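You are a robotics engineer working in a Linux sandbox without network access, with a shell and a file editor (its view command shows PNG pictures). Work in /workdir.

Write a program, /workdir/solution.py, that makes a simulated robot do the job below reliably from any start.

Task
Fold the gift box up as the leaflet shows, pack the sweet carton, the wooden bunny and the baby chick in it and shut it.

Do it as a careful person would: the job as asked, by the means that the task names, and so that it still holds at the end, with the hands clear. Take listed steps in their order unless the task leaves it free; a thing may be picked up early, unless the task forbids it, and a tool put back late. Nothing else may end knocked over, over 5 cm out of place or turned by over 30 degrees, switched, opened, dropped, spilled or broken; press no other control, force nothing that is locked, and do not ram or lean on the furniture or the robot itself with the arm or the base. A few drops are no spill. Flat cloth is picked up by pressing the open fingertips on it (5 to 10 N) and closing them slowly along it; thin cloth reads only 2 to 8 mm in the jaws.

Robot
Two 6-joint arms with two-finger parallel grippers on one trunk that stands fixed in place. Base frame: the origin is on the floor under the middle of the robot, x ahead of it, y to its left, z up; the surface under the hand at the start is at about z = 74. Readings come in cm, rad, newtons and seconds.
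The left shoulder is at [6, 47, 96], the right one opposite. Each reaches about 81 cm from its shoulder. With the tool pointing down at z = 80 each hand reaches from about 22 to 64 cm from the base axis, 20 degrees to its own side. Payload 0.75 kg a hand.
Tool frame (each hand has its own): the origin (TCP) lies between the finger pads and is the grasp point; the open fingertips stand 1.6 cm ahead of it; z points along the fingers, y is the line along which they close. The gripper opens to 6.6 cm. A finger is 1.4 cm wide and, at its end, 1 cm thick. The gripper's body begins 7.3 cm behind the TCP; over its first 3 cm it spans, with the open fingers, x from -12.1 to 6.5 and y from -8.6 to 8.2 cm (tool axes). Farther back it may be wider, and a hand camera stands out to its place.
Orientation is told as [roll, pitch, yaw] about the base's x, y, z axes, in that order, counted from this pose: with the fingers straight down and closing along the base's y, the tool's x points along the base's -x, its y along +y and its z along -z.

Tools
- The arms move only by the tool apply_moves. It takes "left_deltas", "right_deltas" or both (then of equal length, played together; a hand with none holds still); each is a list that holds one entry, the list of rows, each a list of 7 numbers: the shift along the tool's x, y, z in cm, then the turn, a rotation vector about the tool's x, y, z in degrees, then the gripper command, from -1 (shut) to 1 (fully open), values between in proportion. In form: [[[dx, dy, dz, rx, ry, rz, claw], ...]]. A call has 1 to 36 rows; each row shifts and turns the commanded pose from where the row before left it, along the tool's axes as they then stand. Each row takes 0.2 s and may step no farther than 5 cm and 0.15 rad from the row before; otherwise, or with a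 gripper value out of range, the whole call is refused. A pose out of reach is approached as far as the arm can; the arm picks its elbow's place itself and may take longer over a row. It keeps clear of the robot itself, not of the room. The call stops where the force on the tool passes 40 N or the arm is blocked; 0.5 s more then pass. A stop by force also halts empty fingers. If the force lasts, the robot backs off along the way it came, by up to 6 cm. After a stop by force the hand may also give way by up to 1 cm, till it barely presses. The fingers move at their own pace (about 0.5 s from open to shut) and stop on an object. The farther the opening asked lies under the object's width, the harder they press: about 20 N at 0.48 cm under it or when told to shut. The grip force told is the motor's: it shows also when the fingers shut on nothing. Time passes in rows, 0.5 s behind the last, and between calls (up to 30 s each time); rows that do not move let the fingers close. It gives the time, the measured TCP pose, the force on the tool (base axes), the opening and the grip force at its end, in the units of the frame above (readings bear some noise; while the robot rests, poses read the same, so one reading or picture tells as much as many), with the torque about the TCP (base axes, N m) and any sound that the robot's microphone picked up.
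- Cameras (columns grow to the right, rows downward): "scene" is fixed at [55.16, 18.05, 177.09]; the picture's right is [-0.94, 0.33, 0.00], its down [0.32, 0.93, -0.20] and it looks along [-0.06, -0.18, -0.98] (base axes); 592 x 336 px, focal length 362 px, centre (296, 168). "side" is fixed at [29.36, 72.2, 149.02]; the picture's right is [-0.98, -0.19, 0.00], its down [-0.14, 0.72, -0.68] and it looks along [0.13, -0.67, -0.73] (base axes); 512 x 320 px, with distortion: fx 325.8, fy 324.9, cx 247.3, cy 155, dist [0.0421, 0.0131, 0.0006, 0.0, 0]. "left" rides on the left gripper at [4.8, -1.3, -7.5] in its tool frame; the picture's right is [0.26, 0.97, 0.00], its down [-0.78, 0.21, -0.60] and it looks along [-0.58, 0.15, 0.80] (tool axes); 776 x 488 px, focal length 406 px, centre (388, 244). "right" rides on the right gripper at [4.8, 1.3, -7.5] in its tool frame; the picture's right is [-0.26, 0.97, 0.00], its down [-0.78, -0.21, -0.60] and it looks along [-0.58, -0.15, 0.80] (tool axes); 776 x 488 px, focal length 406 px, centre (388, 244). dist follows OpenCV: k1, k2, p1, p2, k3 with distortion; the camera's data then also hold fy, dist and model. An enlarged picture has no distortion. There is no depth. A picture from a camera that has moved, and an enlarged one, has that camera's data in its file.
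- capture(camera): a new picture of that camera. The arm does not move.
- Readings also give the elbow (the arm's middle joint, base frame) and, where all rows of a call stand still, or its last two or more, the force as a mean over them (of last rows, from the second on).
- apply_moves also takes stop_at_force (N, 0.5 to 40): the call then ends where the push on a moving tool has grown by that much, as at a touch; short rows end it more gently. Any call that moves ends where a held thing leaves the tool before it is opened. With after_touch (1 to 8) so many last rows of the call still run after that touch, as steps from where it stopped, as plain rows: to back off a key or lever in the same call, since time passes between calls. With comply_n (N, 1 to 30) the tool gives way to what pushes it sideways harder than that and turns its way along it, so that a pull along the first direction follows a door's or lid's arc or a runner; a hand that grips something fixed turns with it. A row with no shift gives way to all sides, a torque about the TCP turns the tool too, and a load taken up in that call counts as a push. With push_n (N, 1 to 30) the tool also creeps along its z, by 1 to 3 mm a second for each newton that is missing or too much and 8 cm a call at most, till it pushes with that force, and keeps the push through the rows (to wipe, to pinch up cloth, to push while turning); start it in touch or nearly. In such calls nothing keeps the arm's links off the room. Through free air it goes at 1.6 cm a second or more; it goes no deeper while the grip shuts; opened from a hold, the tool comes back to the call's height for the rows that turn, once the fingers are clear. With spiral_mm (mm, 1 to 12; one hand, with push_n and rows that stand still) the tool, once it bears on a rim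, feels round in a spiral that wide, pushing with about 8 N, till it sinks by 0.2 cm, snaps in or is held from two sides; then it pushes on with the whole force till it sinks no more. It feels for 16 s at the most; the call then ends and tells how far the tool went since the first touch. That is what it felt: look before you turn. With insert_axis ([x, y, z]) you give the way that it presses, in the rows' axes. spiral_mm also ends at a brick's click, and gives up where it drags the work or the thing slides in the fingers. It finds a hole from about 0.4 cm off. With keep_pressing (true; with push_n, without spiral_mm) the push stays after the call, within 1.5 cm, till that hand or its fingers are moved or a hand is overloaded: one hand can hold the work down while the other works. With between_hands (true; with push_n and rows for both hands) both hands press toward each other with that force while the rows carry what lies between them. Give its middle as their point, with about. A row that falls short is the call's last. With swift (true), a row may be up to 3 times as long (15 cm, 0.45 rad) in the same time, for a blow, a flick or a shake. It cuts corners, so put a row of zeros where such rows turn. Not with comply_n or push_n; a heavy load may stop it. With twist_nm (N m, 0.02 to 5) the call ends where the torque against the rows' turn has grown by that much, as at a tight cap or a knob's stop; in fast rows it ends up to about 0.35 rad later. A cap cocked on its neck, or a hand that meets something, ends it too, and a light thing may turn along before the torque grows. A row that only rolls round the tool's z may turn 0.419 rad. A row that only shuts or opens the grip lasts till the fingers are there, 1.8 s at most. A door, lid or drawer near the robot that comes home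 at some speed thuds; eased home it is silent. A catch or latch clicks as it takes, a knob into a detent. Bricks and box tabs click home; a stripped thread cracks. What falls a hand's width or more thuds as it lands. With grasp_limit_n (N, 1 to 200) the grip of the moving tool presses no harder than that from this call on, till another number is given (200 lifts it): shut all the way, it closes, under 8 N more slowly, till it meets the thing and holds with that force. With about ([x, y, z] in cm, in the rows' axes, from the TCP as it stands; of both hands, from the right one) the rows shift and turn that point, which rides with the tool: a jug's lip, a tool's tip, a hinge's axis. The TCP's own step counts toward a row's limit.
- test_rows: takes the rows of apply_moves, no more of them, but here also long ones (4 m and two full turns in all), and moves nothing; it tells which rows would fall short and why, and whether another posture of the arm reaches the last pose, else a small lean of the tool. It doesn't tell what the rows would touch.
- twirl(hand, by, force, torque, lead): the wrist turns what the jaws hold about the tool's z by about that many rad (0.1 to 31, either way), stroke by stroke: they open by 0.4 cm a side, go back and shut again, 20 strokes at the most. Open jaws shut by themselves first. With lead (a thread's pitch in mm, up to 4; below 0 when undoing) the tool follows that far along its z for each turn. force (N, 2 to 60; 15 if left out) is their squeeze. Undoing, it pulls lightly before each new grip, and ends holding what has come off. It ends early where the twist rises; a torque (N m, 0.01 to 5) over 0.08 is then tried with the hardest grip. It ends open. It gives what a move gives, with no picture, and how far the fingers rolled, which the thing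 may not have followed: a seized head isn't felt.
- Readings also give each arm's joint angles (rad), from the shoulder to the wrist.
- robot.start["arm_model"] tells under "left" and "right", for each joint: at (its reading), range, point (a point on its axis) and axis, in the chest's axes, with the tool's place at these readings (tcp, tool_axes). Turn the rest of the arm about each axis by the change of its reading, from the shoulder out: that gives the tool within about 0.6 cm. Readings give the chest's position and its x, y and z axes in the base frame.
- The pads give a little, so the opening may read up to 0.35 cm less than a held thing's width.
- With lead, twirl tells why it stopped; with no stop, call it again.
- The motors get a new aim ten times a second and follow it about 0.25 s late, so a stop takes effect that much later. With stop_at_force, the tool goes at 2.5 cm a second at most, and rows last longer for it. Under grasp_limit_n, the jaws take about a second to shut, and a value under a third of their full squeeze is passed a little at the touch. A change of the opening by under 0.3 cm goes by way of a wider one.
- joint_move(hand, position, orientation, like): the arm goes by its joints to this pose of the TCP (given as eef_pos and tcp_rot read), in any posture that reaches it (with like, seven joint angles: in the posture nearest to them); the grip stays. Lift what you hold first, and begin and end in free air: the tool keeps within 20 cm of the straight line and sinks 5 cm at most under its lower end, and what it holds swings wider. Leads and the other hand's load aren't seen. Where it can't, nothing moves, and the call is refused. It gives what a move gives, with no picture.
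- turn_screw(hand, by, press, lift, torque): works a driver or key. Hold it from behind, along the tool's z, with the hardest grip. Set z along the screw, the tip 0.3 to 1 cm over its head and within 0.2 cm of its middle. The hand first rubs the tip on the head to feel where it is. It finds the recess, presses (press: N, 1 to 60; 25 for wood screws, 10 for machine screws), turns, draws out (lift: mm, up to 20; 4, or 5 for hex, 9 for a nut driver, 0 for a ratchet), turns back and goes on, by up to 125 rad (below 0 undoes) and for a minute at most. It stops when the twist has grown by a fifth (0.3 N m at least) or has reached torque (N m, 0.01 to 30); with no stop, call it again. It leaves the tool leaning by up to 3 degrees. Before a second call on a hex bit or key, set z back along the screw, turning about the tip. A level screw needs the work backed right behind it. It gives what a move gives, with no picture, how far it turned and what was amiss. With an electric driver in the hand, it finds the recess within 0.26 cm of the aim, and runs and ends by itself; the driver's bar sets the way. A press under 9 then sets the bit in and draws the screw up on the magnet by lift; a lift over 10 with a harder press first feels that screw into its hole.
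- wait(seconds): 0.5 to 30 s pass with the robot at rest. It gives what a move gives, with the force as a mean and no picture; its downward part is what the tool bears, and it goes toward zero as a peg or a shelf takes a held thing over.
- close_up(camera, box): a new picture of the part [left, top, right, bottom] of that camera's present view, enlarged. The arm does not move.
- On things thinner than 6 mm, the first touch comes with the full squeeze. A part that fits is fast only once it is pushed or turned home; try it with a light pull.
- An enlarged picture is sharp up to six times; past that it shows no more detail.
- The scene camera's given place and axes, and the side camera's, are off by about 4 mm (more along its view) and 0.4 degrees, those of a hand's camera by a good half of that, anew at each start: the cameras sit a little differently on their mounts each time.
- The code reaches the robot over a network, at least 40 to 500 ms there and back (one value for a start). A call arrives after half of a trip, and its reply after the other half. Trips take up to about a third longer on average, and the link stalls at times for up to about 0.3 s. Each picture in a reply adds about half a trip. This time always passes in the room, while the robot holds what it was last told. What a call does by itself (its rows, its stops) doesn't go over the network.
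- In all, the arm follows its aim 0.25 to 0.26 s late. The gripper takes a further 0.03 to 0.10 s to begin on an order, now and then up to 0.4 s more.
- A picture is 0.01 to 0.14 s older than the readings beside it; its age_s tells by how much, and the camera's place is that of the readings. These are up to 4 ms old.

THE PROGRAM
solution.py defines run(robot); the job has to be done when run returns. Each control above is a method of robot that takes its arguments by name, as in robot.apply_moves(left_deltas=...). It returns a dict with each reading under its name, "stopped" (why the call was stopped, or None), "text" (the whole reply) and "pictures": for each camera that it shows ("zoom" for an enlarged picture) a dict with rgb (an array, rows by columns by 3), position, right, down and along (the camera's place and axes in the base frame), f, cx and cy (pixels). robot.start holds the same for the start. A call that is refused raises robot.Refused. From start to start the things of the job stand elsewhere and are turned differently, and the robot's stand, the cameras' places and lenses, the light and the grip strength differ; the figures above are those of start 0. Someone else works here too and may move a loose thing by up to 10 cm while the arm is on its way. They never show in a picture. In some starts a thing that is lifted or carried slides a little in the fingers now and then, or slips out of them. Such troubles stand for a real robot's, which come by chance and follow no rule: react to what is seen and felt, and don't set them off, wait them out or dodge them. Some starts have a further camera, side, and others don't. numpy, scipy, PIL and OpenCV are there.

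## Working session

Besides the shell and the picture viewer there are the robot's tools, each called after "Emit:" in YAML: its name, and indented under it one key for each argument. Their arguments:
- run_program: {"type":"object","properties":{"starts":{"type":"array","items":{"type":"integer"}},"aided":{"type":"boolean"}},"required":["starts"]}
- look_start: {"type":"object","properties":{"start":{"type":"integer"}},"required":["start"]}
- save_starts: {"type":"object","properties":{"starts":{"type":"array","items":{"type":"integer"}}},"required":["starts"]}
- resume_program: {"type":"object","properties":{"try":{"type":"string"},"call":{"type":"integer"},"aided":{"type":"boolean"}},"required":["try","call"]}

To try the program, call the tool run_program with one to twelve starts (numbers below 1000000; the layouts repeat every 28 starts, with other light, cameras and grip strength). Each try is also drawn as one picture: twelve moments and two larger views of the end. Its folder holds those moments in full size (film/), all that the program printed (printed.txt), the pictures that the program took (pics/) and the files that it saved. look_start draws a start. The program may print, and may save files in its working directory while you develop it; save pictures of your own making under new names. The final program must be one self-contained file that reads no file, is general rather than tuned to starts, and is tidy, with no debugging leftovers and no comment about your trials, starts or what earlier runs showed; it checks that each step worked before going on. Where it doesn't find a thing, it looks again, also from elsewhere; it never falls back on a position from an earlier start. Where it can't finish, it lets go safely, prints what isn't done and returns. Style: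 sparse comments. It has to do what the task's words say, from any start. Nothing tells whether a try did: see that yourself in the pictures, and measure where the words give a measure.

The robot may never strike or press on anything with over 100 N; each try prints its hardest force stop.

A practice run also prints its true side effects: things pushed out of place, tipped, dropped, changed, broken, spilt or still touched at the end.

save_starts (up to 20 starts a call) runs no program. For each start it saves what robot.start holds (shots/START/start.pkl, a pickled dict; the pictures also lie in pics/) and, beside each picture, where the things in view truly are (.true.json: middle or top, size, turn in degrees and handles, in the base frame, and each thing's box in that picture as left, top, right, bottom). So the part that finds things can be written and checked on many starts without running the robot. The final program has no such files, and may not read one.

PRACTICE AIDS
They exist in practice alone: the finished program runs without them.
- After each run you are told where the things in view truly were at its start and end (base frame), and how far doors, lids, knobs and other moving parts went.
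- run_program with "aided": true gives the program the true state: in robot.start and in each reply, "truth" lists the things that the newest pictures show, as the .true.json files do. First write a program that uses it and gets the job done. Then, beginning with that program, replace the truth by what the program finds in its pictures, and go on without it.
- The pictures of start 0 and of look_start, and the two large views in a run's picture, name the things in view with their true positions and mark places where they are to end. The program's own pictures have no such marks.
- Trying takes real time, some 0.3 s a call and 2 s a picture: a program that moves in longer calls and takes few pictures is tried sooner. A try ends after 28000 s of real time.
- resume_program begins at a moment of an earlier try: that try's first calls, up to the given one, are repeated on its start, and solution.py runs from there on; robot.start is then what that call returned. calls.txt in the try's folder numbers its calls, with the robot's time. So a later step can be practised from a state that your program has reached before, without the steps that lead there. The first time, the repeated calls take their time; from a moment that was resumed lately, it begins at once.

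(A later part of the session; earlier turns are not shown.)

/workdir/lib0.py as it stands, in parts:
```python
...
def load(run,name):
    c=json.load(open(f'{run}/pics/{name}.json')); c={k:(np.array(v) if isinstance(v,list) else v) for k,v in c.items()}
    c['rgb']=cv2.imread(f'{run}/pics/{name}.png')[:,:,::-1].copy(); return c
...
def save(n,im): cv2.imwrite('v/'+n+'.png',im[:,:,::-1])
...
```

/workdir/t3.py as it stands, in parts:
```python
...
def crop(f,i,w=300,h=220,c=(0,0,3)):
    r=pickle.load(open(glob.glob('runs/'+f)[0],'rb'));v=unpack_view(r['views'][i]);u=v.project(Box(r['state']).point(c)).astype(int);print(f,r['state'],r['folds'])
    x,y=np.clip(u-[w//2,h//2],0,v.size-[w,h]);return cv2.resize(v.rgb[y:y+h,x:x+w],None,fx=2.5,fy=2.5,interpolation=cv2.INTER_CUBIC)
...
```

```bash
cd /workdir; for d in 074_start33 077_start1 077_start1015 077_start1017 077_start1025 081_start2016 081_start2018 081_start2021 081_start2031 081_start2040 084_start2023 084_start2025 084_start2033 084_start2035 084_start2038 085_start3026 085_start3037 085_start3040 085_start3046; do echo == $d; n=$(grep -n "shut the lid:" runs/$d/verbose.txt | tail -1 | cut -d: -f1); tail -n +$n runs/$d/verbose.txt | grep -v "^$\|DONE\|chose\| l " | tail -6 | cut -c1-190; done; cat dev.py | head -150
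```

```text
== 074_start33
   604 r -3.6 -0.2 7.23 e 0.4 -0.2 -0.0 f 3 5 -0 g6.4 box(36.8 0.1 7) carton(1.0 -5.7 1.2 3 t0) bunny(1.7 -0.9 1.0 -78 t0) chick(0.6 3.9 1.8 -93 t0) 
   605 r -3.4 -0.0 7.02 e 0.7 0.0 1.2 f -1 -2 12 g6.4  
   606 r -3.4 -0.0 6.96 e 0.7 0.0 1.1 f -2 -3 22 g6.5 Li76 RW102 
   608 r -4.0 -0.1 10.82 e 0.1 -0.0 -0.0 f 1 1 -1 g6.4 Li93 Tu86 RW140 box(36.4 -0.4 8) bunny(1.6 -1.0 1.0 -77 t0) chick(0.5 3.9 1.8 -93 t0) 
 -> Li93 Tu86 RW140 box(36.4 -0.4 8) carton(1.1 -5.3 1.2 2 t0) bunny(1.6 -1.0 1.0 -77 t0) chick(0.5 3.9 1.8 -93 t0)
614 1349s cpu25
== 077_start1
   587 r -3.2 -0.1 7.72 e 0.5 -0.1 0.5 f 3 3 1 g6.5 Tu99 box(34.6 2.4 12) carton(0.4 -3.8 1.2 -181 t0) bunny(1.2 0.0 1.0 -87 t0) chick(0.4 3.7 1.9 -18 t0) 
   588 r -3.6 -0.1 5.93 e 0.2 -0.1 0.1 f 2 -0 3 g6.4 Li91 Tu88 
   589 r -3.8 -0.3 5.51 e 0.0 -0.3 -0.3 f 1 2 6 g6.4 Li96 Tu84 
   591 r -3.8 0.0 10.83 e 0.0 0.0 0.0 f 1 1 -2 g6.4 box(34.3 2.1 12) carton(0.4 -3.8 1.2 -181 t0) 
 -> Li94 Tu96 box(34.3 2.1 12) !q0.84@596 Tu 95.6/83.8 
598 1462s cpu89
== 077_start1015
   542 r -3.2 -0.1 7.69 e 0.4 -0.1 0.5 f 3 4 1 g6.5 Li73 Tu98 box(37.7 1.3 10) carton(0.5 -3.4 1.2 -182 t0) bunny(1.5 0.5 1.0 -89 t0) chick(1.0 6.0 1.3 -19 t128) 
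   543 r -3.5 -0.1 6.00 e 0.2 -0.1 0.2 f 1 1 3 g6.5 Li91 Tu88 
   544 r -3.7 -0.2 5.45 e -0.1 -0.2 -0.4 f 1 2 7 g6.5 Li97 Tu82 
   546 r -3.7 0.0 10.74 e -0.0 0.0 -0.1 f 0 0 -2 g6.4 bunny(1.4 0.5 1.0 -89 t0) 
 -> Li93 Tu88 box(37.5 1.0 10)
553 1352s cpu81
== 077_start1017
   566 r -3.6 -0.1 7.78 e 0.4 -0.1 0.5 f 4 4 1 g6.5 Li68 Tu104 box(38.5 2.2 7) carton(0.1 -3.9 1.2 -0 t0) bunny(1.0 0.8 1.0 -86 t0) chick(0.8 4.3 1.8 167 t0) 
   567 r -4.1 -0.1 6.12 e 0.1 -0.1 0.3 f 0 1 2 g6.5 Li85 Tu94 
   568 r -4.3 -0.4 5.51 e -0.1 -0.4 -0.3 f 1 1 5 g6.5 Li91 Tu88 
   570 r -4.3 -0.1 10.99 e -0.1 -0.1 0.2 f 0 1 -2 g6.4  
 -> Fr93 Li90 Tu89 box(38.6 2.2 8)
576 1326s cpu89
== 077_start1025
   605 r -3.6 -0.0 7.79 e 0.4 -0.0 0.6 f 3 4 0 g6.5 box(38.2 1.3 7) carton(0.3 -3.9 1.2 -181 t0) bunny(1.0 1.1 1.0 -83 t0) chick(1.1 4.2 1.9 170 t0) 
   606 r -3.9 0.0 6.11 e 0.3 0.0 0.3 f 1 -0 2 g6.5 Li85 Tu94 
   607 r -4.2 -0.2 5.52 e -0.1 -0.2 -0.3 f 3 1 4 g6.5 Li91 Tu88 
   609 r -4.2 0.0 10.95 e -0.1 0.0 0.1 f 0 -0 -2 g6.5 box(37.9 1.1 7) bunny(1.0 1.1 1.0 -83 t0) chick(1.1 4.3 1.8 171 t0) 
 -> Li92 Tu92 LW87 box(38.1 1.1 7)
615 1406s cpu85
== 081_start2016
   650 r -3.0 0.0 7.77 e 0.6 0.0 0.5 f 3 4 -1 g6.4 Tu99 box(35.3 2.9 9) carton(0.9 -5.7 1.2 -179 t0) bunny(-0.4 -1.1 1.0 77 t0) chick(0.5 3.9 1.9 -91 t0) 
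   651 r -3.4 0.1 6.32 e 0.4 0.1 0.5 f 2 0 3 g6.4 Li88 Tu91 
   652 r -3.7 -0.2 5.55 e 0.1 -0.2 -0.3 f 1 2 6 g6.4 Li96 Tu83 box(35.0 2.7 10) chick(0.6 3.8 1.8 -91 t0) 
   654 r -3.7 -0.0 10.78 e 0.1 -0.0 -0.0 f -0 -1 -2 g6.4 bunny(-0.4 -1.0 1.0 76 t0) 
 -> Li92 Tu92 RW92 box(35.3 2.6 10) !q0.83@659 Tu 92.1/83.4 
661 1541s cpu94
== 081_start2018
   566 r -3.0 -0.0 7.71 e 0.4 -0.0 0.5 f 4 4 1 g6.4 Li75 Tu97 box(37.2 1.6 9) carton(0.5 -5.1 1.2 -1 t0) bunny(-0.2 -0.4 1.0 91 t0) chick(0.7 4.1 1.8 81 t0) 
   567 r -3.4 -0.1 5.98 e 0.3 -0.1 0.2 f 1 0 3 g6.4 Li93 Tu86 
   568 r -3.5 -0.2 5.61 e 0.1 -0.2 -0.2 f 2 1 6 g6.4 Li97 Tu82 
   570 r -3.7 0.0 10.78 e -0.0 0.0 -0.0 f -1 -0 -2 g6.4 box(36.9 1.4 9) carton(0.5 -5.2 1.2 -2 t0) bunny(-0.2 -0.4 1.0 90 t0) 
 -> Li94 Tu82 box(36.9 1.4 8)
577 1494s cpu82
== 081_start2021
   587 r -3.5 -0.2 7.60 e 0.3 -0.2 0.4 f 4 3 -0 g6.4 Li73 Tu99 box(36.2 -1.7 10) carton(0.5 -2.1 2.1 20 t90) bunny(1.6 2.2 1.0 -97 t0) chick(2.7 6.7 1.3 -29 t127) 
   588 r -3.9 -0.2 5.80 e 0.1 -0.2 -0.0 f 1 1 3 g6.4 Li91 Tu88 
   589 r -4.0 -0.3 5.44 e -0.1 -0.3 -0.4 f 1 1 6 g6.4 Li94 Tu85 
   591 r -4.0 -0.1 10.81 e -0.1 -0.1 -0.0 f 0 -1 -2 g6.4 box(35.9 -2.0 9) chick(2.7 6.8 1.3 -29 t127) 
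 -> Ba90 Li90 Tu91 box(36.0 -2.1 9)
598 1518s cpu82
== 081_start2031
   631 r -3.2 -0.0 7.68 e 0.6 -0.0 0.5 f 4 3 0 g6.4 box(32.3 5.7 9) carton(1.2 -5.6 1.2 11 t0) bunny(1.8 -1.4 1.0 -70 t0) chick(0.5 3.7 1.8 -19 t0) 
   632 r -3.6 -0.0 6.04 e 0.3 -0.0 0.2 f 0 0 2 g6.4 Li89 Tu90 
   633 r -3.9 -0.2 5.53 e 0.0 -0.2 -0.3 f 2 2 5 g6.4 Li94 Tu85 chick(0.3 3.7 1.8 -19 t0) 
   635 r -3.9 0.1 10.87 e 0.1 0.1 0.0 f 0 0 -2 g6.3 box(32.0 5.4 10) carton(1.1 -5.6 1.2 11 t0) bunny(1.7 -1.3 1.0 -70 t0) 
 -> Ba87 Li97 Tu96 box(31.9 5.4 11) !q0.90@640 Tu 95.9/85.0 
642 1410s cpu95
== 081_start2040
   600 r -3.0 -0.1 7.90 e 0.5 -0.1 0.7 f 4 4 1 g6.4 Tu98 box(34.8 3.9 9) carton(0.5 -5.8 1.2 -180 t0) bunny(-0.4 -1.0 1.0 75 t0) chick(0.4 3.8 1.9 81 t0) 
   601 r -3.4 -0.2 6.07 e 0.2 -0.2 0.3 f 2 1 4 g6.4 Li92 Tu87 
   602 r -3.6 -0.3 5.57 e -0.0 -0.3 -0.2 f 2 1 6 g6.4 Li97 Tu82 
   604 r -3.6 -0.1 10.92 e 0.0 -0.1 0.1 f 0 -1 -3 g6.4  
 -> Ba85 Li95 Tu97 box(34.7 3.8 10) !q0.82@609 Tu 96.6/82.3 
611 1385s cpu87
== 084_start2023
   672 r -3.2 -0.1 7.64 e 0.5 -0.1 0.4 f 4 5 -1 g6.2 Li68 Tu103 box(35.5 2.0 8) carton(1.2 -5.7 1.2 4 t0) bunny(1.7 -0.7 1.0 -93 t0) chick(1.0 4.8 1.8 102 t0) 
   673 r -3.6 0.1 6.18 e 0.2 0.1 0.4 f -0 0 4 g6.2 Li87 Tu92 
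   674 r -3.9 0.2 5.98 e -0.0 0.2 0.2 f 1 2 10 g6.2 Li89 Tu90 
   676 r -3.8 0.1 10.77 e 0.0 0.1 -0.0 f 1 1 -2 g6.1 chick(0.9 4.7 1.8 102 t0) 
 -> Li92 Tu93 box(35.2 1.6 9)
683 1567s cpu103
== 084_start2025
   676 r -3.3 -0.0 7.82 e 0.7 -0.0 0.6 f 4 4 1 g6.4 Li64 Tu104 box(36.0 1.6 4) carton(0.8 -5.5 1.2 2 t0) bunny(1.1 -0.4 1.0 -86 t0) chick(0.7 5.2 1.8 -93 t0) 
   677 r -3.9 -0.1 6.09 e 0.3 -0.1 0.3 f 1 1 3 g6.4 Li86 Tu94 
   678 r -4.1 -0.2 5.55 e 0.1 -0.2 -0.3 f 1 0 6 g6.4 Li91 Tu88 carton(0.8 -5.6 1.2 2 t0) 
   680 r -4.1 0.0 10.71 e 0.0 0.0 -0.1 f 1 0 -3 g6.4 box(35.5 1.2 5) bunny(1.2 -0.4 1.0 -86 t0) chick(0.7 5.1 1.8 -93 t0) 
 -> Fr94 Li89 Tu91 box(35.6 1.1 5)
686 1612s cpu113
== 084_start2033
   737 r -3.2 0.1 7.65 e 0.5 0.1 0.4 f 3 4 -2 g6.4 Tu102 box(39.0 2.5 14) carton(1.1 -5.7 1.2 -180 t0) bunny(1.4 -0.6 1.0 -82 t0) chick(0.8 4.8 1.8 79 t0) 
   738 r -3.7 -0.1 5.95 e 0.2 -0.1 0.1 f -0 -1 3 g6.4 Li89 Tu90 
   739 r -3.9 -0.2 5.57 e 0.0 -0.2 -0.3 f 1 1 5 g6.4 Li93 Tu86 
   741 r -3.8 -0.0 10.89 e 0.1 -0.0 0.1 f 1 -1 -2 g6.4  
 -> Fr91 Li91 Tu89 box(38.9 2.3 14)
748 1578s cpu103
== 084_start2035
   688 r -3.4 -0.0 7.59 e 0.6 -0.0 0.4 f 4 4 0 g6.4 Li69 Tu101 box(32.6 3.8 6) carton(0.7 -5.3 1.2 0 t0) bunny(1.4 -1.0 1.0 -78 t0) chick(0.8 5.0 1.8 97 t0) 
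   689 r -3.7 0.0 5.86 e 0.4 0.0 0.0 f 1 0 2 g6.4 Li90 Tu90 
   690 r -3.9 -0.1 5.49 e 0.2 -0.1 -0.3 f 1 2 7 g6.4 Li93 Tu86 
   692 r -4.2 0.0 10.67 e -0.1 0.0 -0.1 f -1 0 -2 g6.4 Fr88 box(32.4 3.4 6) carton(0.7 -5.3 1.2 0 t0) bunny(1.4 -1.1 1.0 -77 t0) chick(0.8 5.0 1.8 97 t0) 
 -> Li88 Tu95 box(32.3 3.4 6) !q0.82@696 Tu 94.6/86.5 
698 1684s cpu112
== 084_start2038
   881 r -4.0 -0.1 10.78 e -0.1 -0.1 -0.0 f -0 -0 -2 g6.4 box(36.3 0.0 10) carton(0.5 -6.4 1.2 -179 t0) bunny(1.5 -1.2 1.0 -76 t0) chick(1.0 4.9 1.8 162 t0) 
 -> LW94 box(36.3 0.1 10)
END real time is up
   892 r -6.2 -21.0 21.92 e 0.1 -0.3 -0.1 f 0 -0 1 g6.4  
shut the lid
893 1886s cpu133
== 085_start3026
   613 r -3.8 0.2 10.88 e -0.1 0.2 0.1 f -0 0 -2 g6.4 box(36.0 2.1 8) bunny(-0.1 -1.0 1.0 89 t0) chick(0.9 5.1 1.8 153 t0) 
 -> Li98 Tu104 box(36.0 2.0 8) !q0.85@618 Tu 103.8/82.2 
END real time is up
   624 r -4.4 -21.2 22.24 e 0.1 0.1 0.1 f -1 -1 1 g6.4  
shut the lid
625 1375s cpu111
== 085_start3037
   566 r -3.7 -0.4 5.99 e -0.2 -0.4 -1.2 f 2 4 -0 g6.4 Li92 Tu87 box(31.4 4.8 9) carton(0.3 -5.8 1.2 -0 t0) bunny(-0.4 -0.4 1.0 82 t0) chick(0.4 5.0 1.8 11 t0) 
   567 r -3.5 -0.1 5.43 e 0.2 -0.1 -0.4 f -1 -4 12 g6.4 Li96 Tu83 box(31.5 5.1 9) carton(0.3 -5.8 1.2 -0 t0) bunny(-0.4 -0.4 1.0 81 t0) chick(0.5 5.0 1.8 11 t0) 
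   568 r -3.6 -0.1 5.42 e 0.2 -0.1 -0.4 f -0 -4 17 g6.4  
   570 r -4.2 -0.2 9.20 e -0.5 -0.2 -1.6 f 0 1 -1 g6.4 box(31.1 4.9 7) carton(0.3 -5.9 1.2 -0 t0) bunny(-0.4 -0.5 1.0 82 t0) chick(0.3 5.0 1.8 11 t0) 
 -> Li93 Tu83 box(31.2 4.8 8)
576 1326s cpu101
== 085_start3040
   578 r -3.7 -0.0 10.86 e -0.1 -0.0 0.1 f -0 -1 -3 g6.3 box(35.8 1.3 15) carton(0.4 -6.3 1.2 -180 t0) bunny(-0.2 -0.9 1.0 76 t0) chick(0.6 4.8 1.8 11 t0) 
 -> Ba85 Li78 Tu98 box(35.8 1.3 15)
END real time is up
   589 r -7.0 -20.6 22.45 e 0.2 0.0 0.1 f -1 -0 -0 g6.3  
shut the lid
590 1384s cpu102
== 085_start3046
   591 r -2.9 -0.1 7.80 e 0.6 -0.1 0.6 f 4 3 1 g6.5 Li68 Tu99 box(36.1 1.7 10) carton(0.8 -5.3 1.2 1 t0) bunny(-0.7 -1.0 1.0 75 t0) chick(0.8 4.9 1.8 145 t0) 
   592 r -3.4 -0.1 6.18 e 0.3 -0.1 0.4 f 0 0 4 g6.4 Li88 Tu90 
   593 r -3.6 -0.3 5.53 e 0.0 -0.3 -0.3 f -0 -2 4 g6.4 Li96 Tu83 
   595 r -3.6 0.1 10.88 e 0.1 0.1 0.1 f 0 -1 -3 g6.4  
 -> Li94 Tu90 box(36.0 1.6 10)
602 1394s cpu94
import pickle, time, copy, traceback, os
os.environ['OMP_NUM_THREADS']=os.environ['OPENBLAS_NUM_THREADS']='1'
from m_job import *
cv2.setNumThreads(1)
np.set_printoptions(precision=1,suppress=True,linewidth=200)
SEEN=set();T0=time.time();LIMIT=[1e12];PROBE=[];WEAK=[];TK=list(TUCKING)
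START=int(os.getcwd().split('start')[-1]) if 'start' in os.getcwd() else -1
class Spy:
    def __init__(s,robot,n=0):
        s.r=robot;s.start=robot.start;s.Refused=robot.Refused;s.n=n;s.truth={};s.fresh=set();s.t=0;s.last={}
        s.take(robot.start)
    def take(s,r):
        s.t=r.get('time_s',s.t)
        for t in r.get('truth') or []: s.truth[t['name']]=t;s.fresh.add(t['name'])
    def __getattr__(s,k):
        if k.startswith('__'): raise AttributeError(k)
        def f(**a):
            s.n+=1
            r=getattr(s.r,k)(**a); s.take(r)
            return r
        return f
def log(*a,f='log.txt',**k):
    with open(f,'a') as o: print(*a,file=o,**k)
def vlog(*a,**k): log(*a,f='verbose.txt',**k)
def both(*a,**k): log(*a,**k);vlog(*a,**k)
def tkey(n): return 'gift box '+{'front':'front wall','back':'back wall','tuck':'tuck flap'}.get(n,n.replace('outer','outer wall').replace('inner','inner wall').replace('top','wall top').replace('wing','lid wing'))
def abbr(n): return ''.join(w[0] for w in n.split()).upper()+('' if ' ' in n else n[1])
def to_cal(M,p):
    a,b,(dy,)=M.frame;return turn(Z,dy)@(np.array(p,float)-[*a,0])+[*b,0]
def true_box(M):
    T=M.robot.truth;b=T['gift box']
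    return Box([*to_cal(M,b['centre'])[:2],b['yaw']+90+M.frame[2][0]]+[T[tkey(n)]['now'] if tkey(n) in T else M.box[n] for n in NAMES[1:]])
def short(M,state=None,key='a'):
    T=M.robot.truth;last=M.robot.last.setdefault(key,{});out=[]
    if state is None:
        if 'gift box' not in T: return ''
        state=true_box(M).state;b=T['gift box'];ex=[b['centre'][2],b['tilt']]
    else: ex=[74.1,0]
    for n,v in zip(NAMES[1:],state[3:]):
        if abs(v-last.get(n,0))>1.5: last[n]=v;out.append(abbr(n)+f'{v:.0f}')
    v=np.r_[state[:3],ex]
    if np.abs((v-last.get('box',0))/[.25,.25,1.5,.25,1.5]).max()>1: last['box']=v;out.append('box(%.1f %.1f %.0f'%tuple(v[:3])+(' z%.1f t%.0f)'%tuple(v[3:]) if v[3]>74.25 or v[4]>1 else ')'))
    for k in('sweet carton','wooden bunny','baby chick'):
        if k in T and key=='v':
            t=T[k];v=np.r_[to_cal(M,t['centre']),t['yaw'],t['tilt']]
            if k in last and np.abs((v-last[k])/[.3,.3,.3,5,5]).max()>1:
                out.append(k.split()[1]+'(%.1f %.1f %.1f %.0f t%.0f)'%(*Box(state).local(v[:3]),v[3]-state[2],v[4]));last[k]=v
            last.setdefault(k,v)
    return ' '.join(out)
def pack_view(v): return dict(png=cv2.imencode('.png',v.picture['rgb'])[1],f=v.f,cx=v.centre[0],cy=v.centre[1],pose=(v.p,v.R))
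def unpack_view(d):
    p=dict(d,rgb=cv2.imdecode(d['png'],1));v=View(p,d['gains'] if 'gains' in d else balance(p),d['pose']);v.rgb=p['rgb'];return v
class Dev(Job):
    aided=False
    frame=((0,0),(0,0),(0,))
    def ckpt(s):
        s.vs=None;rb,rp=s.robot,s.reply;s.robot=s.reply=None;lens=s.lens;s.lens=copy.copy(lens)
        s.lens.__dict__={k:v for k,v in lens.__dict__.items() if k in('f','centre','size','p','R')}
        pickle.dump((s,rb.n,rb.truth),open(f'ck_{rb.n}.pkl','wb'));s.robot,s.reply=rb,rp
    def move(s,h,*p,**a):
        try: super().move(h,*p,**a)
        finally:
            arm=s.arms[h];heard=' '.join(l for l in s.reply.get('text','').split('\n') if 'heard' in l)[:80]
            vlog('  ',s.robot.n,h[0],'%.1f %.1f %.2f'%tuple(s.box.local(arm.pose[0])+[0,0,.1]),'e %.1f %.1f %.1f'%tuple(s.box.R[0].T@(arm.pose[0]-arm.goal[0])),'f %.0f %.0f %.0f'%tuple(arm.force),'g%.1f'%arm.gap,short(s,key='v'),heard)
    def call(s,name,**a):
        r=super().call(name,**a)
        if 'out of reach' in r.get('text',''): both(' [SHORT',s.robot.n,[l[:300] for l in r['text'].split('\n') if 'out of reach' in l],']',end='')
        for l in r.get('text','').split('\n'):
            k=re.sub(r'[-\d., ]+','',l)[:60]
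            if k not in SEEN: SEEN.add(k);log(s.robot.n,l[:300],f='lines.txt')
        if r.get('stopped'): both(' [STOP',s.robot.n,r['stopped'][:70]+']',end='')
        return r
    def travel(s,h,*p,**a):
        super().travel(h,*p,**a)
        if s.box and (t:=short(s,key='v')): vlog('  ',s.robot.n,h[0],'travel',t)
    def choose(s,work,hold=None,**k):
        r=super().choose(work,hold,**k);vlog('   chose',work.h,'%.1f'%r[0],r[1],r[2]);log(' %s%s%.1f'%(work.h[0],'+'*bool(hold),r[0]),end='');return r
    def next_step(s):
        if time.time()>LIMIT[0] or (PROBE and s.box['back']>30): raise Stuck('real time is up')
        s.ckpt();n=s.robot.n;todo=super().next_step()
        if todo: both('\n%d %ds cpu%d %dm'%(n,s.robot.t,time.process_time(),(time.time()-T0)/60),todo[0]+':',end='');vlog()
        return todo
    def perform(s,*a):
        try: return super().perform(*a)
        except Failed as e: both(' FAILED',e,end='');raise
    def record(s,views,prior,folds,kind,seen=None):
        R=s.robot
        if s.aided:
            for y,h in((12,'left'),(-12,'right')):
                if kind=='look' and any(tkey(n) not in R.fresh for n in NAMES[1:] if (h in n or ' ' not in n) and not('ear' in n and s.box.over(h)>150)): s.around(s.box.point([0,y,3]),6)
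        rec=dict(kind=kind,prior=prior,folds=folds,state=true_box(s).state if s.aided else None,fresh=set(R.fresh),truth=copy.deepcopy(R.truth),held=s.held and s.held[:2],
            arms={h:(*a.pose,a.grip,a.q+a.offset) for h,a in s.arms.items()},views=[dict(pack_view(v),gains=s.gains['scene' if v.size[0]==s.lens.size[0] else min(HANDS,key=lambda h:np.linalg.norm(s.arms[h].camera()[0]-v.p))]) for v in views],locked=dict(s.locked),seen=seen,tries=dict(s.tries))
        pickle.dump(rec,open(f'look_{R.n:04d}.pkl','wb'))
    def lift_side(s,h):
        if START in WEAK and s.attempt==1 and h=='left': s.attempt=3
        return super().lift_side(h)
    def aim(s,h,gift):
        d=super().aim(h,gift);log(' aim',d,end='');return d
def figs(s):
    b=Box(s);return np.r_[s[:3],b['front'],b['back'],b['back']+b['lid'],b['tuck'],[v for h in HANDS for v in(b[h+' front ear'],b[h+' back ear'],b[h+' wing'],b[h+' outer'],b.over(h))]]
FN='x y yaw Fr Ba Tot Tu LFE LBE LW LO LV RFE RBE RW RO RV'.split()
FP=[[]]*3+[['front'],['back'],['back','lid'],['tuck']]+[[h+' '+p for p in ps] for h in HANDS for ps in(['front ear'],['back ear'],['wing'],['outer'],['top','inner'])]
TOL=np.array([.3,.3,2,6,5,5,8]+[9,9,8,6,9]*2)
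class Aided(Dev):
    aided=True
    kind='look'
    def views(s,*a):
        s.robot.fresh=set();s.vs=super().views(*a);return s.vs
    def see(s,folds):
        box,q=super().see(folds);s.record(s.vs,s.box.state,folds,s.kind,(box.state,q));s.vs=None
        t=true_box(s).state
        bad=['%s %.1f/%.1f'%(n,a,b) for n,a,b,tol,ps in zip(FN,figs(box.state),figs(t),TOL,FP) if abs(a-b)>tol and all(tkey(p) in s.robot.fresh for p in ps)]
        if s.kind=='look': both(' ->',short(s,box.state),end='')
        if q<.7 or bad and s.kind=='look': both(' !q%.2f@%d'%(q,s.robot.n),*bad,'tilt%.0f'%s.robot.truth['gift box']['tilt'] if s.robot.truth['gift box']['tilt']>2 else '',end='')
        vlog();return box,q
    def confirm(s):
        s.kind='confirm'
        try: super().confirm()
        finally: s.kind='look'
    def find_gifts(s):
        n=s.robot.n;super().find_gifts()
        if s.frame[0][0]: both(' {%d pics'%(s.robot.n-n),*['%s(%.1f %.1f|%.1f %.1f t%.0f)'%(k[:2],*s.box.local(g.foot)[:2],*s.box.local(to_cal(s,T['centre']))[:2],T['tilt']) for k,g in s.gifts.items() for T in [t for n_,t in s.robot.truth.items() if n_.endswith(k) and 'goal' not in n_][:1] if s.inside(g) or np.linalg.norm((to_cal(s,T['centre'])-g.foot)[:2])>1.3],'}',end='')
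    def calibrate(s):
        super().calibrate();t=true_box(s)
        s.frame=(t.state[:2],s.box.state[:2],(s.box.state[2]-t.state[2],))
        log('cal',s.box.state[:3],t.state[:3],list(s.gifts),end='')
def go(robot,cls,resume=None,then=None):
    if resume:
        M,n,T=pickle.load(open('/workdir/runs/'+resume,'rb'));M.__class__=cls;M.robot=Spy(robot,n);M.reply=robot.start;M.robot.truth={**T,**M.robot.truth}
    else: M=cls(Spy(robot))
    try:
        if not resume: M.calibrate()
        if then: then(M)
        else: M.work()
        both('\nDONE')
    except Exception as e:
        both('\nEND',e if isinstance(e,(Failed,Stuck)) else traceback.format_exc()[-1200:])
        try: M.give_up();both(M.left_to_do())
        except Exception: both(traceback.format_exc()[-900:])
    M.ckpt();both(M.robot.n,'%ds cpu%d'%(M.robot.t,time.process_time()))
```

```bash
cd /workdir; grep -n -A14 "^GIFTS" m_*.py; sed -n '/^class Gift/,/^def /p' m_*.py | head -40; grep -h "draw the" runs/086*/printed.txt runs/08[145]*/log.txt | cut -c1-200; python3 - <<'E'
import json,glob
f=sorted(glob.glob('shots/*/pics/*scene*.true.json'))[0]
d=json.load(open(f)); d=d if isinstance(d,list) else d.get('things',d)
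for t in d:
    if any(k in t['name'] for k in ('bunny','carton','chick')): print(t)
E
sed -n '/def inside/,/def aim/p' m_*.py | head -90
```

```text
m_vision.py:207:GIFTS = {
m_vision.py-208-    "carton": [prism(mirrored([(3, 2), (-3, 2)]), 2.2)],
m_vision.py-209-    "bunny": [prism(disc(-0.4, 1.7), 1.8), prism(disc(2.1, 1.15), 1.8), prism(mirrored([(2.6, 0.9), (4.3, 1.0), (4.8, 0.55)]), 1.8)],
m_vision.py-210-    "chick": [ball(0, 1.3, 1.7, 1.3), ball(0.65, 2.45, 1.05, 1.05)],
m_vision.py-211-}
m_vision.py-212-
m_vision.py-213-
m_vision.py-214-class Gift:
m_vision.py-215-    def __init__(self, name, foot, heading):
m_vision.py-216-        self.name, self.foot, self.heading, self.match = name, np.array(foot, float), heading, 1.0
m_vision.py-217-        self.parts = [part @ turn(Z, heading).T + foot for part in GIFTS[name]]
m_vision.py-218-        self.width = 2 * float(GIFTS[name][0][:, 1].max())
m_vision.py-219-
m_vision.py-220-    def cloud(self):
m_vision.py-221-        points = np.concatenate([np.r_[part[::3], (part[::3] + part.mean(0)) / 2] if len(part) > 12 else np.linspace(part, np.roll(part, 2, 0), 4).reshape(-1, 3)
class Gift:
    def __init__(self, name, foot, heading):
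        self.name, self.foot, self.heading, self.match = name, np.array(foot, float), heading, 1.0
        self.parts = [part @ turn(Z, heading).T + foot for part in GIFTS[name]]
        self.width = 2 * float(GIFTS[name][0][:, 1].max())

    def cloud(self):
        points = np.concatenate([np.r_[part[::3], (part[::3] + part.mean(0)) / 2] if len(part) > 12 else np.linspace(part, np.roll(part, 2, 0), 4).reshape(-1, 3)
                                 for part in self.parts])
        return np.c_[points, np.zeros(len(points))].astype(np.float32)

    def shadow(self, view, corner, shape):
        mask = np.zeros(shape, np.uint8)
        for part in self.parts:
            cv2.fillConvexPoly(mask, cv2.convexHull(np.round((view.project(part) - corner - 0.5) * 8).astype(np.int32)), 1, shift=3)
        return mask


def middle_of(mask):
{'name': 'sweet carton', 'centre': [56.2, -12.0, 75.5], 'size': [6.0, 4.0, 2.2], 'yaw': -46.0, 'tilt': 0, 'foot_top_z': [74.4, 76.6], 'box': [246, 134, 270, 156]}
{'name': 'wooden bunny', 'centre': [50.6, -18.0, 75.3], 'size': [3.4, 6.9, 1.8], 'yaw': -136.0, 'tilt': 0, 'foot_top_z': [74.4, 76.2], 'box': [258, 113, 281, 130]}
{'name': 'baby chick', 'centre': [44.6, -23.3, 76.1], 'size': [3.4, 3.8, 3.5], 'yaw': -46.0, 'tilt': 0, 'foot_top_z': [74.4, 77.9], 'box': [277, 92, 289, 105]}
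    def inside(self, gift):
        x, y, _ = self.box.local(gift.foot)
        return abs(x) < WIDE and abs(y) < LONG

    def level(self, p):
        """The height of what a thing at p stands on, or None off the table."""
        i, j = np.round((p[:2] - [TABLE_X[0, 0], TABLE_Y[0, 0]]) / CELL).astype(int)
        if (np.abs(self.box.local(p)[:2]) < [WIDE, LONG]).all():
            return TABLE + CARD
        if np.hypot(*(self.room[self.room[:, 3] > 0, :2] - p[:2]).T).min(initial=9) < 1.2:
            return TABLE + 0.4
        return TABLE if 0 <= i < len(self.free) and 0 <= j < len(self.free[0]) and self.free[i, j] > 0 else None

    def around(self, p, reach):
        return self.zoom([p + [x, y, 0] for x in (-reach, reach) for y in (-reach, reach)])

    def note(self, gifts, but=None):
        self.gifts.update(gifts)
        self.things = np.concatenate([self.room] + [gift.cloud() for name, gift in self.gifts.items() if name != but and not self.inside(gift)])

    def gift_views(self, wanted):
        """Pictures of where the wanted gifts were, of the tray and the box, from a hand too, and then of the whole table."""
        tray = self.room[self.room[:, 3] > 0, :3]
        places = [tray.mean(0)] * bool(len(tray)) + [self.box.point([0, 0, 0])]
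        for name in GIFTS:
            if name in wanted and name in self.gifts:
                yield self.around(self.gifts[name].foot, 7)
        for p in places:
            yield self.around(p, 12)
        for p in places[::-1]:
            with suppress(Failed):
                self.face("right", p + [max(-7, 24 - p[0]), -8, 32], p)
                view = self.picture("right")
                self.rest("right")
                yield view
        for x, y in grid((30, 54), (-32, -7, 18)):
            yield self.around(np.array([x, y, TABLE]), 14)

    def credible(self, gift):
        """A gift that was set down in the box is taken to lie outside it only on good evidence."""
        return gift.name not in self.stowed or self.inside(gift) or (gift.match > 0.78 and all(np.linalg.norm(gift.foot - p) > 3 for p in self.mirages))

    def find_gifts(self):
        wanted = set(GIFTS)
        self.note({name: Gift(name, self.box.point([0, 0, CARD / 2]), 0) for name in self.stowed})
        for view in self.gift_views(wanted):
            found = {name: gift for name in wanted if (gift := find_gift(view, name, self.level)) and self.credible(gift)}
            self.note(found)
            wanted -= set(found)
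            if not wanted:
                break

    def aim(self, h, gift):
```

```bash
cd /workdir; python3 - <<'E'
from PIL import Image, ImageDraw
o=Image.new('RGB',(1600,1000))
for i,s in enumerate([4056,4041]):
    im=Image.open(f'runs/086_start{s}/film.png').convert('RGB')
    for j,x in enumerate((320,640)):
        o.paste(im.crop((x,400,x+320,600)).resize((800,500),Image.LANCZOS),(800*j,500*i))
o.save('v/pre086.png')
E
cat runs/086_start4056/printed.txt | tr '\n' ';'; echo; cat runs/086_start4041/printed.txt | tr '\n' ';'; echo; cat mk; cat fake.py | head -80
```

```text
78 s: lift the back wall;138 s: lift the back wall;177 s: lift the back wall;216 s: lift the back wall;256 s: lift the back wall;315 s: raise the back wall;362 s: raise the back wall;393 s: move the box for the front wall;432 s: lift the front wall;490 s: fold the back;539 s: fold the front;577 s: move the box for the right side;614 s: fold the left back ear;659 s: fold the left front ear;690 s: fold the right back ear;735 s: fold the right front ear;772 s: square the back wall;805 s: lift the right side;829 s: raise the right side;852 s: crease the right side;889 s: roll the right side in;933 s: move the box for the rest;968 s: lift the left side;1007 s: raise the left side;1029 s: crease the left side;1064 s: roll the left side in;1119 s: pack the carton;1170 s: pack the bunny;1222 s: pack the chick;1293 s: fold the left wing;1335 s: fold the right wing;1382 s: fold the tuck;1425 s: shut the lid;
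93 s: lift the back wall;159 s: lift the back wall;205 s: lift the back wall;250 s: raise the back wall;  That went wrong: the box has moved.;275 s: lift the back wall;339 s: raise the back wall;393 s: raise the back wall;425 s: move the box for the front wall;465 s: lift the front wall;523 s: fold the back;575 s: fold the front;616 s: move the box for the right side;655 s: fold the left back ear;704 s: fold the left front ear;736 s: fold the right back ear;786 s: fold the right front ear;828 s: square the back wall;864 s: lift the right side;892 s: raise the right side;916 s: crease the right side;956 s: roll the right side in;  That went wrong: the side wall does not go between the fingers.;1000 s: crease the right side;1044 s: roll the right side in;1090 s: move the box for the rest;1129 s: lift the left side;1176 s: raise the left side;1201 s: crease the left side;1243 s: roll the left side in;1305 s: pack the carton;1355 s: pack the bunny;1408 s: pack the chick;1461 s: fold the left wing;1508 s: fold the right wing;1561 s: fold the tuck;1611 s: shut the lid;
#!/bin/bash
# mk CLASS MINUTES [probe starts]
cat > /workdir/solution.py <<F
import sys;sys.path.insert(0,'/workdir')
from dev import *
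LIMIT[0]=$(( $(date +%s) + $2 * 60 ))
WEAK.extend([$3])
def run(robot): go(robot,$1)
F
"""offline dry run: ideal robot and ideal folding. fake.py START..."""
import sys,os;sys.path.insert(0,'/workdir')
from dev import *
import dev,off
from lib0 import truth
dev.vlog=lambda *a,**k:None
class Fake(Job):
    T=0
    def call(s,name,**a):
        for k,v in a.items():
            if k.endswith('_deltas'):
                r=np.array(v[0]);assert len(r)<37 and np.linalg.norm(r[:,:3],axis=1).max()<5 and np.radians(np.linalg.norm(r[:,3:6],axis=1).max())<.15,r
        s.T+=a.get('seconds',.7)+.2*max([len(v[0]) for k,v in a.items() if k.endswith('_deltas')]+[0])
        return {'stopped':None,'text':''}
    def play(s,plans,**a):
        super().play(plans,**a)
        for h in plans: s.arms[h].q=s.arms[h].q_goal.copy();s.arms[h].gap=3.3 if s.gift else .5
    gift=False
    def confirm(s): pass
    def aim(s,h,g): return np.zeros(3)
    def look(s,folds): s.box=s.box.folded(folds or {})
    def find_gifts(s): s.note({})
    def take_stock(s): pass
    def shift_tray(s,h,place):
        st=super().shift_tray(h,place);act=st.act
        def a(*o): r=act(*o);print('tray',s.tray,place-s.tray[0],o);s.tray=(place,s.tray[1]);return r
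        st.act=a;return st
    def choose(s,work,hold=None,**k):
        r=super().choose(work,hold,**k);s.o+=' %s%.1f'%(work.h[0],r[0]);s.low=max(r[0],s.low)
        if r[0]<0 and r[0]>-2 and WHY: s.o+='['+off.explain(s,work.h,work.plan(*r[1]),hold and hold.plan(*r[2]))+']'
        return r
    def next_step(s):
        if s.o and (s.low<LOW or 'FAIL' in s.o or 'move' in s.o and 0): print('  ',s.o,s.box.state[:3] if 'move' in s.o else '',flush=True)
        t=super().next_step();s.o=t and t[0];s.low=-99;s.gift=t and 'pack' in t[0];return t
    def perform(s,*a):
        try: return super().perform(*a)
        except Failed as e: s.o+=' FAIL '+str(e);raise
WHY=True;LOW=0
for n in map(int,sys.argv[1:]):
    M=off.setup(n,True,Fake);M.room=M.things;M.o='';T=truth(n);t0=time.process_time()
    for name,(k,d) in {'carton':('sweet carton',0),'bunny':('wooden bunny',90),'chick':('baby chick',90)}.items():
        g=find_gift(M.lens,name,M.level)
        if g is None and k in T: g=Gift(name,[*T[k]['centre'][:2],74.4],T[k]['yaw']+d)
        if g: M.gifts[name]=g
    for a in M.arms.values(): a.sent=a.fk(a.q)
    print(n,M.box.state[:3]);M.note({})
    try: M.work();print('   done',end='')
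    except Stuck as e: print('   END',e,end='')
    print(' sim %d cpu %d'%(M.T,time.process_time()-t0),flush=True)
```

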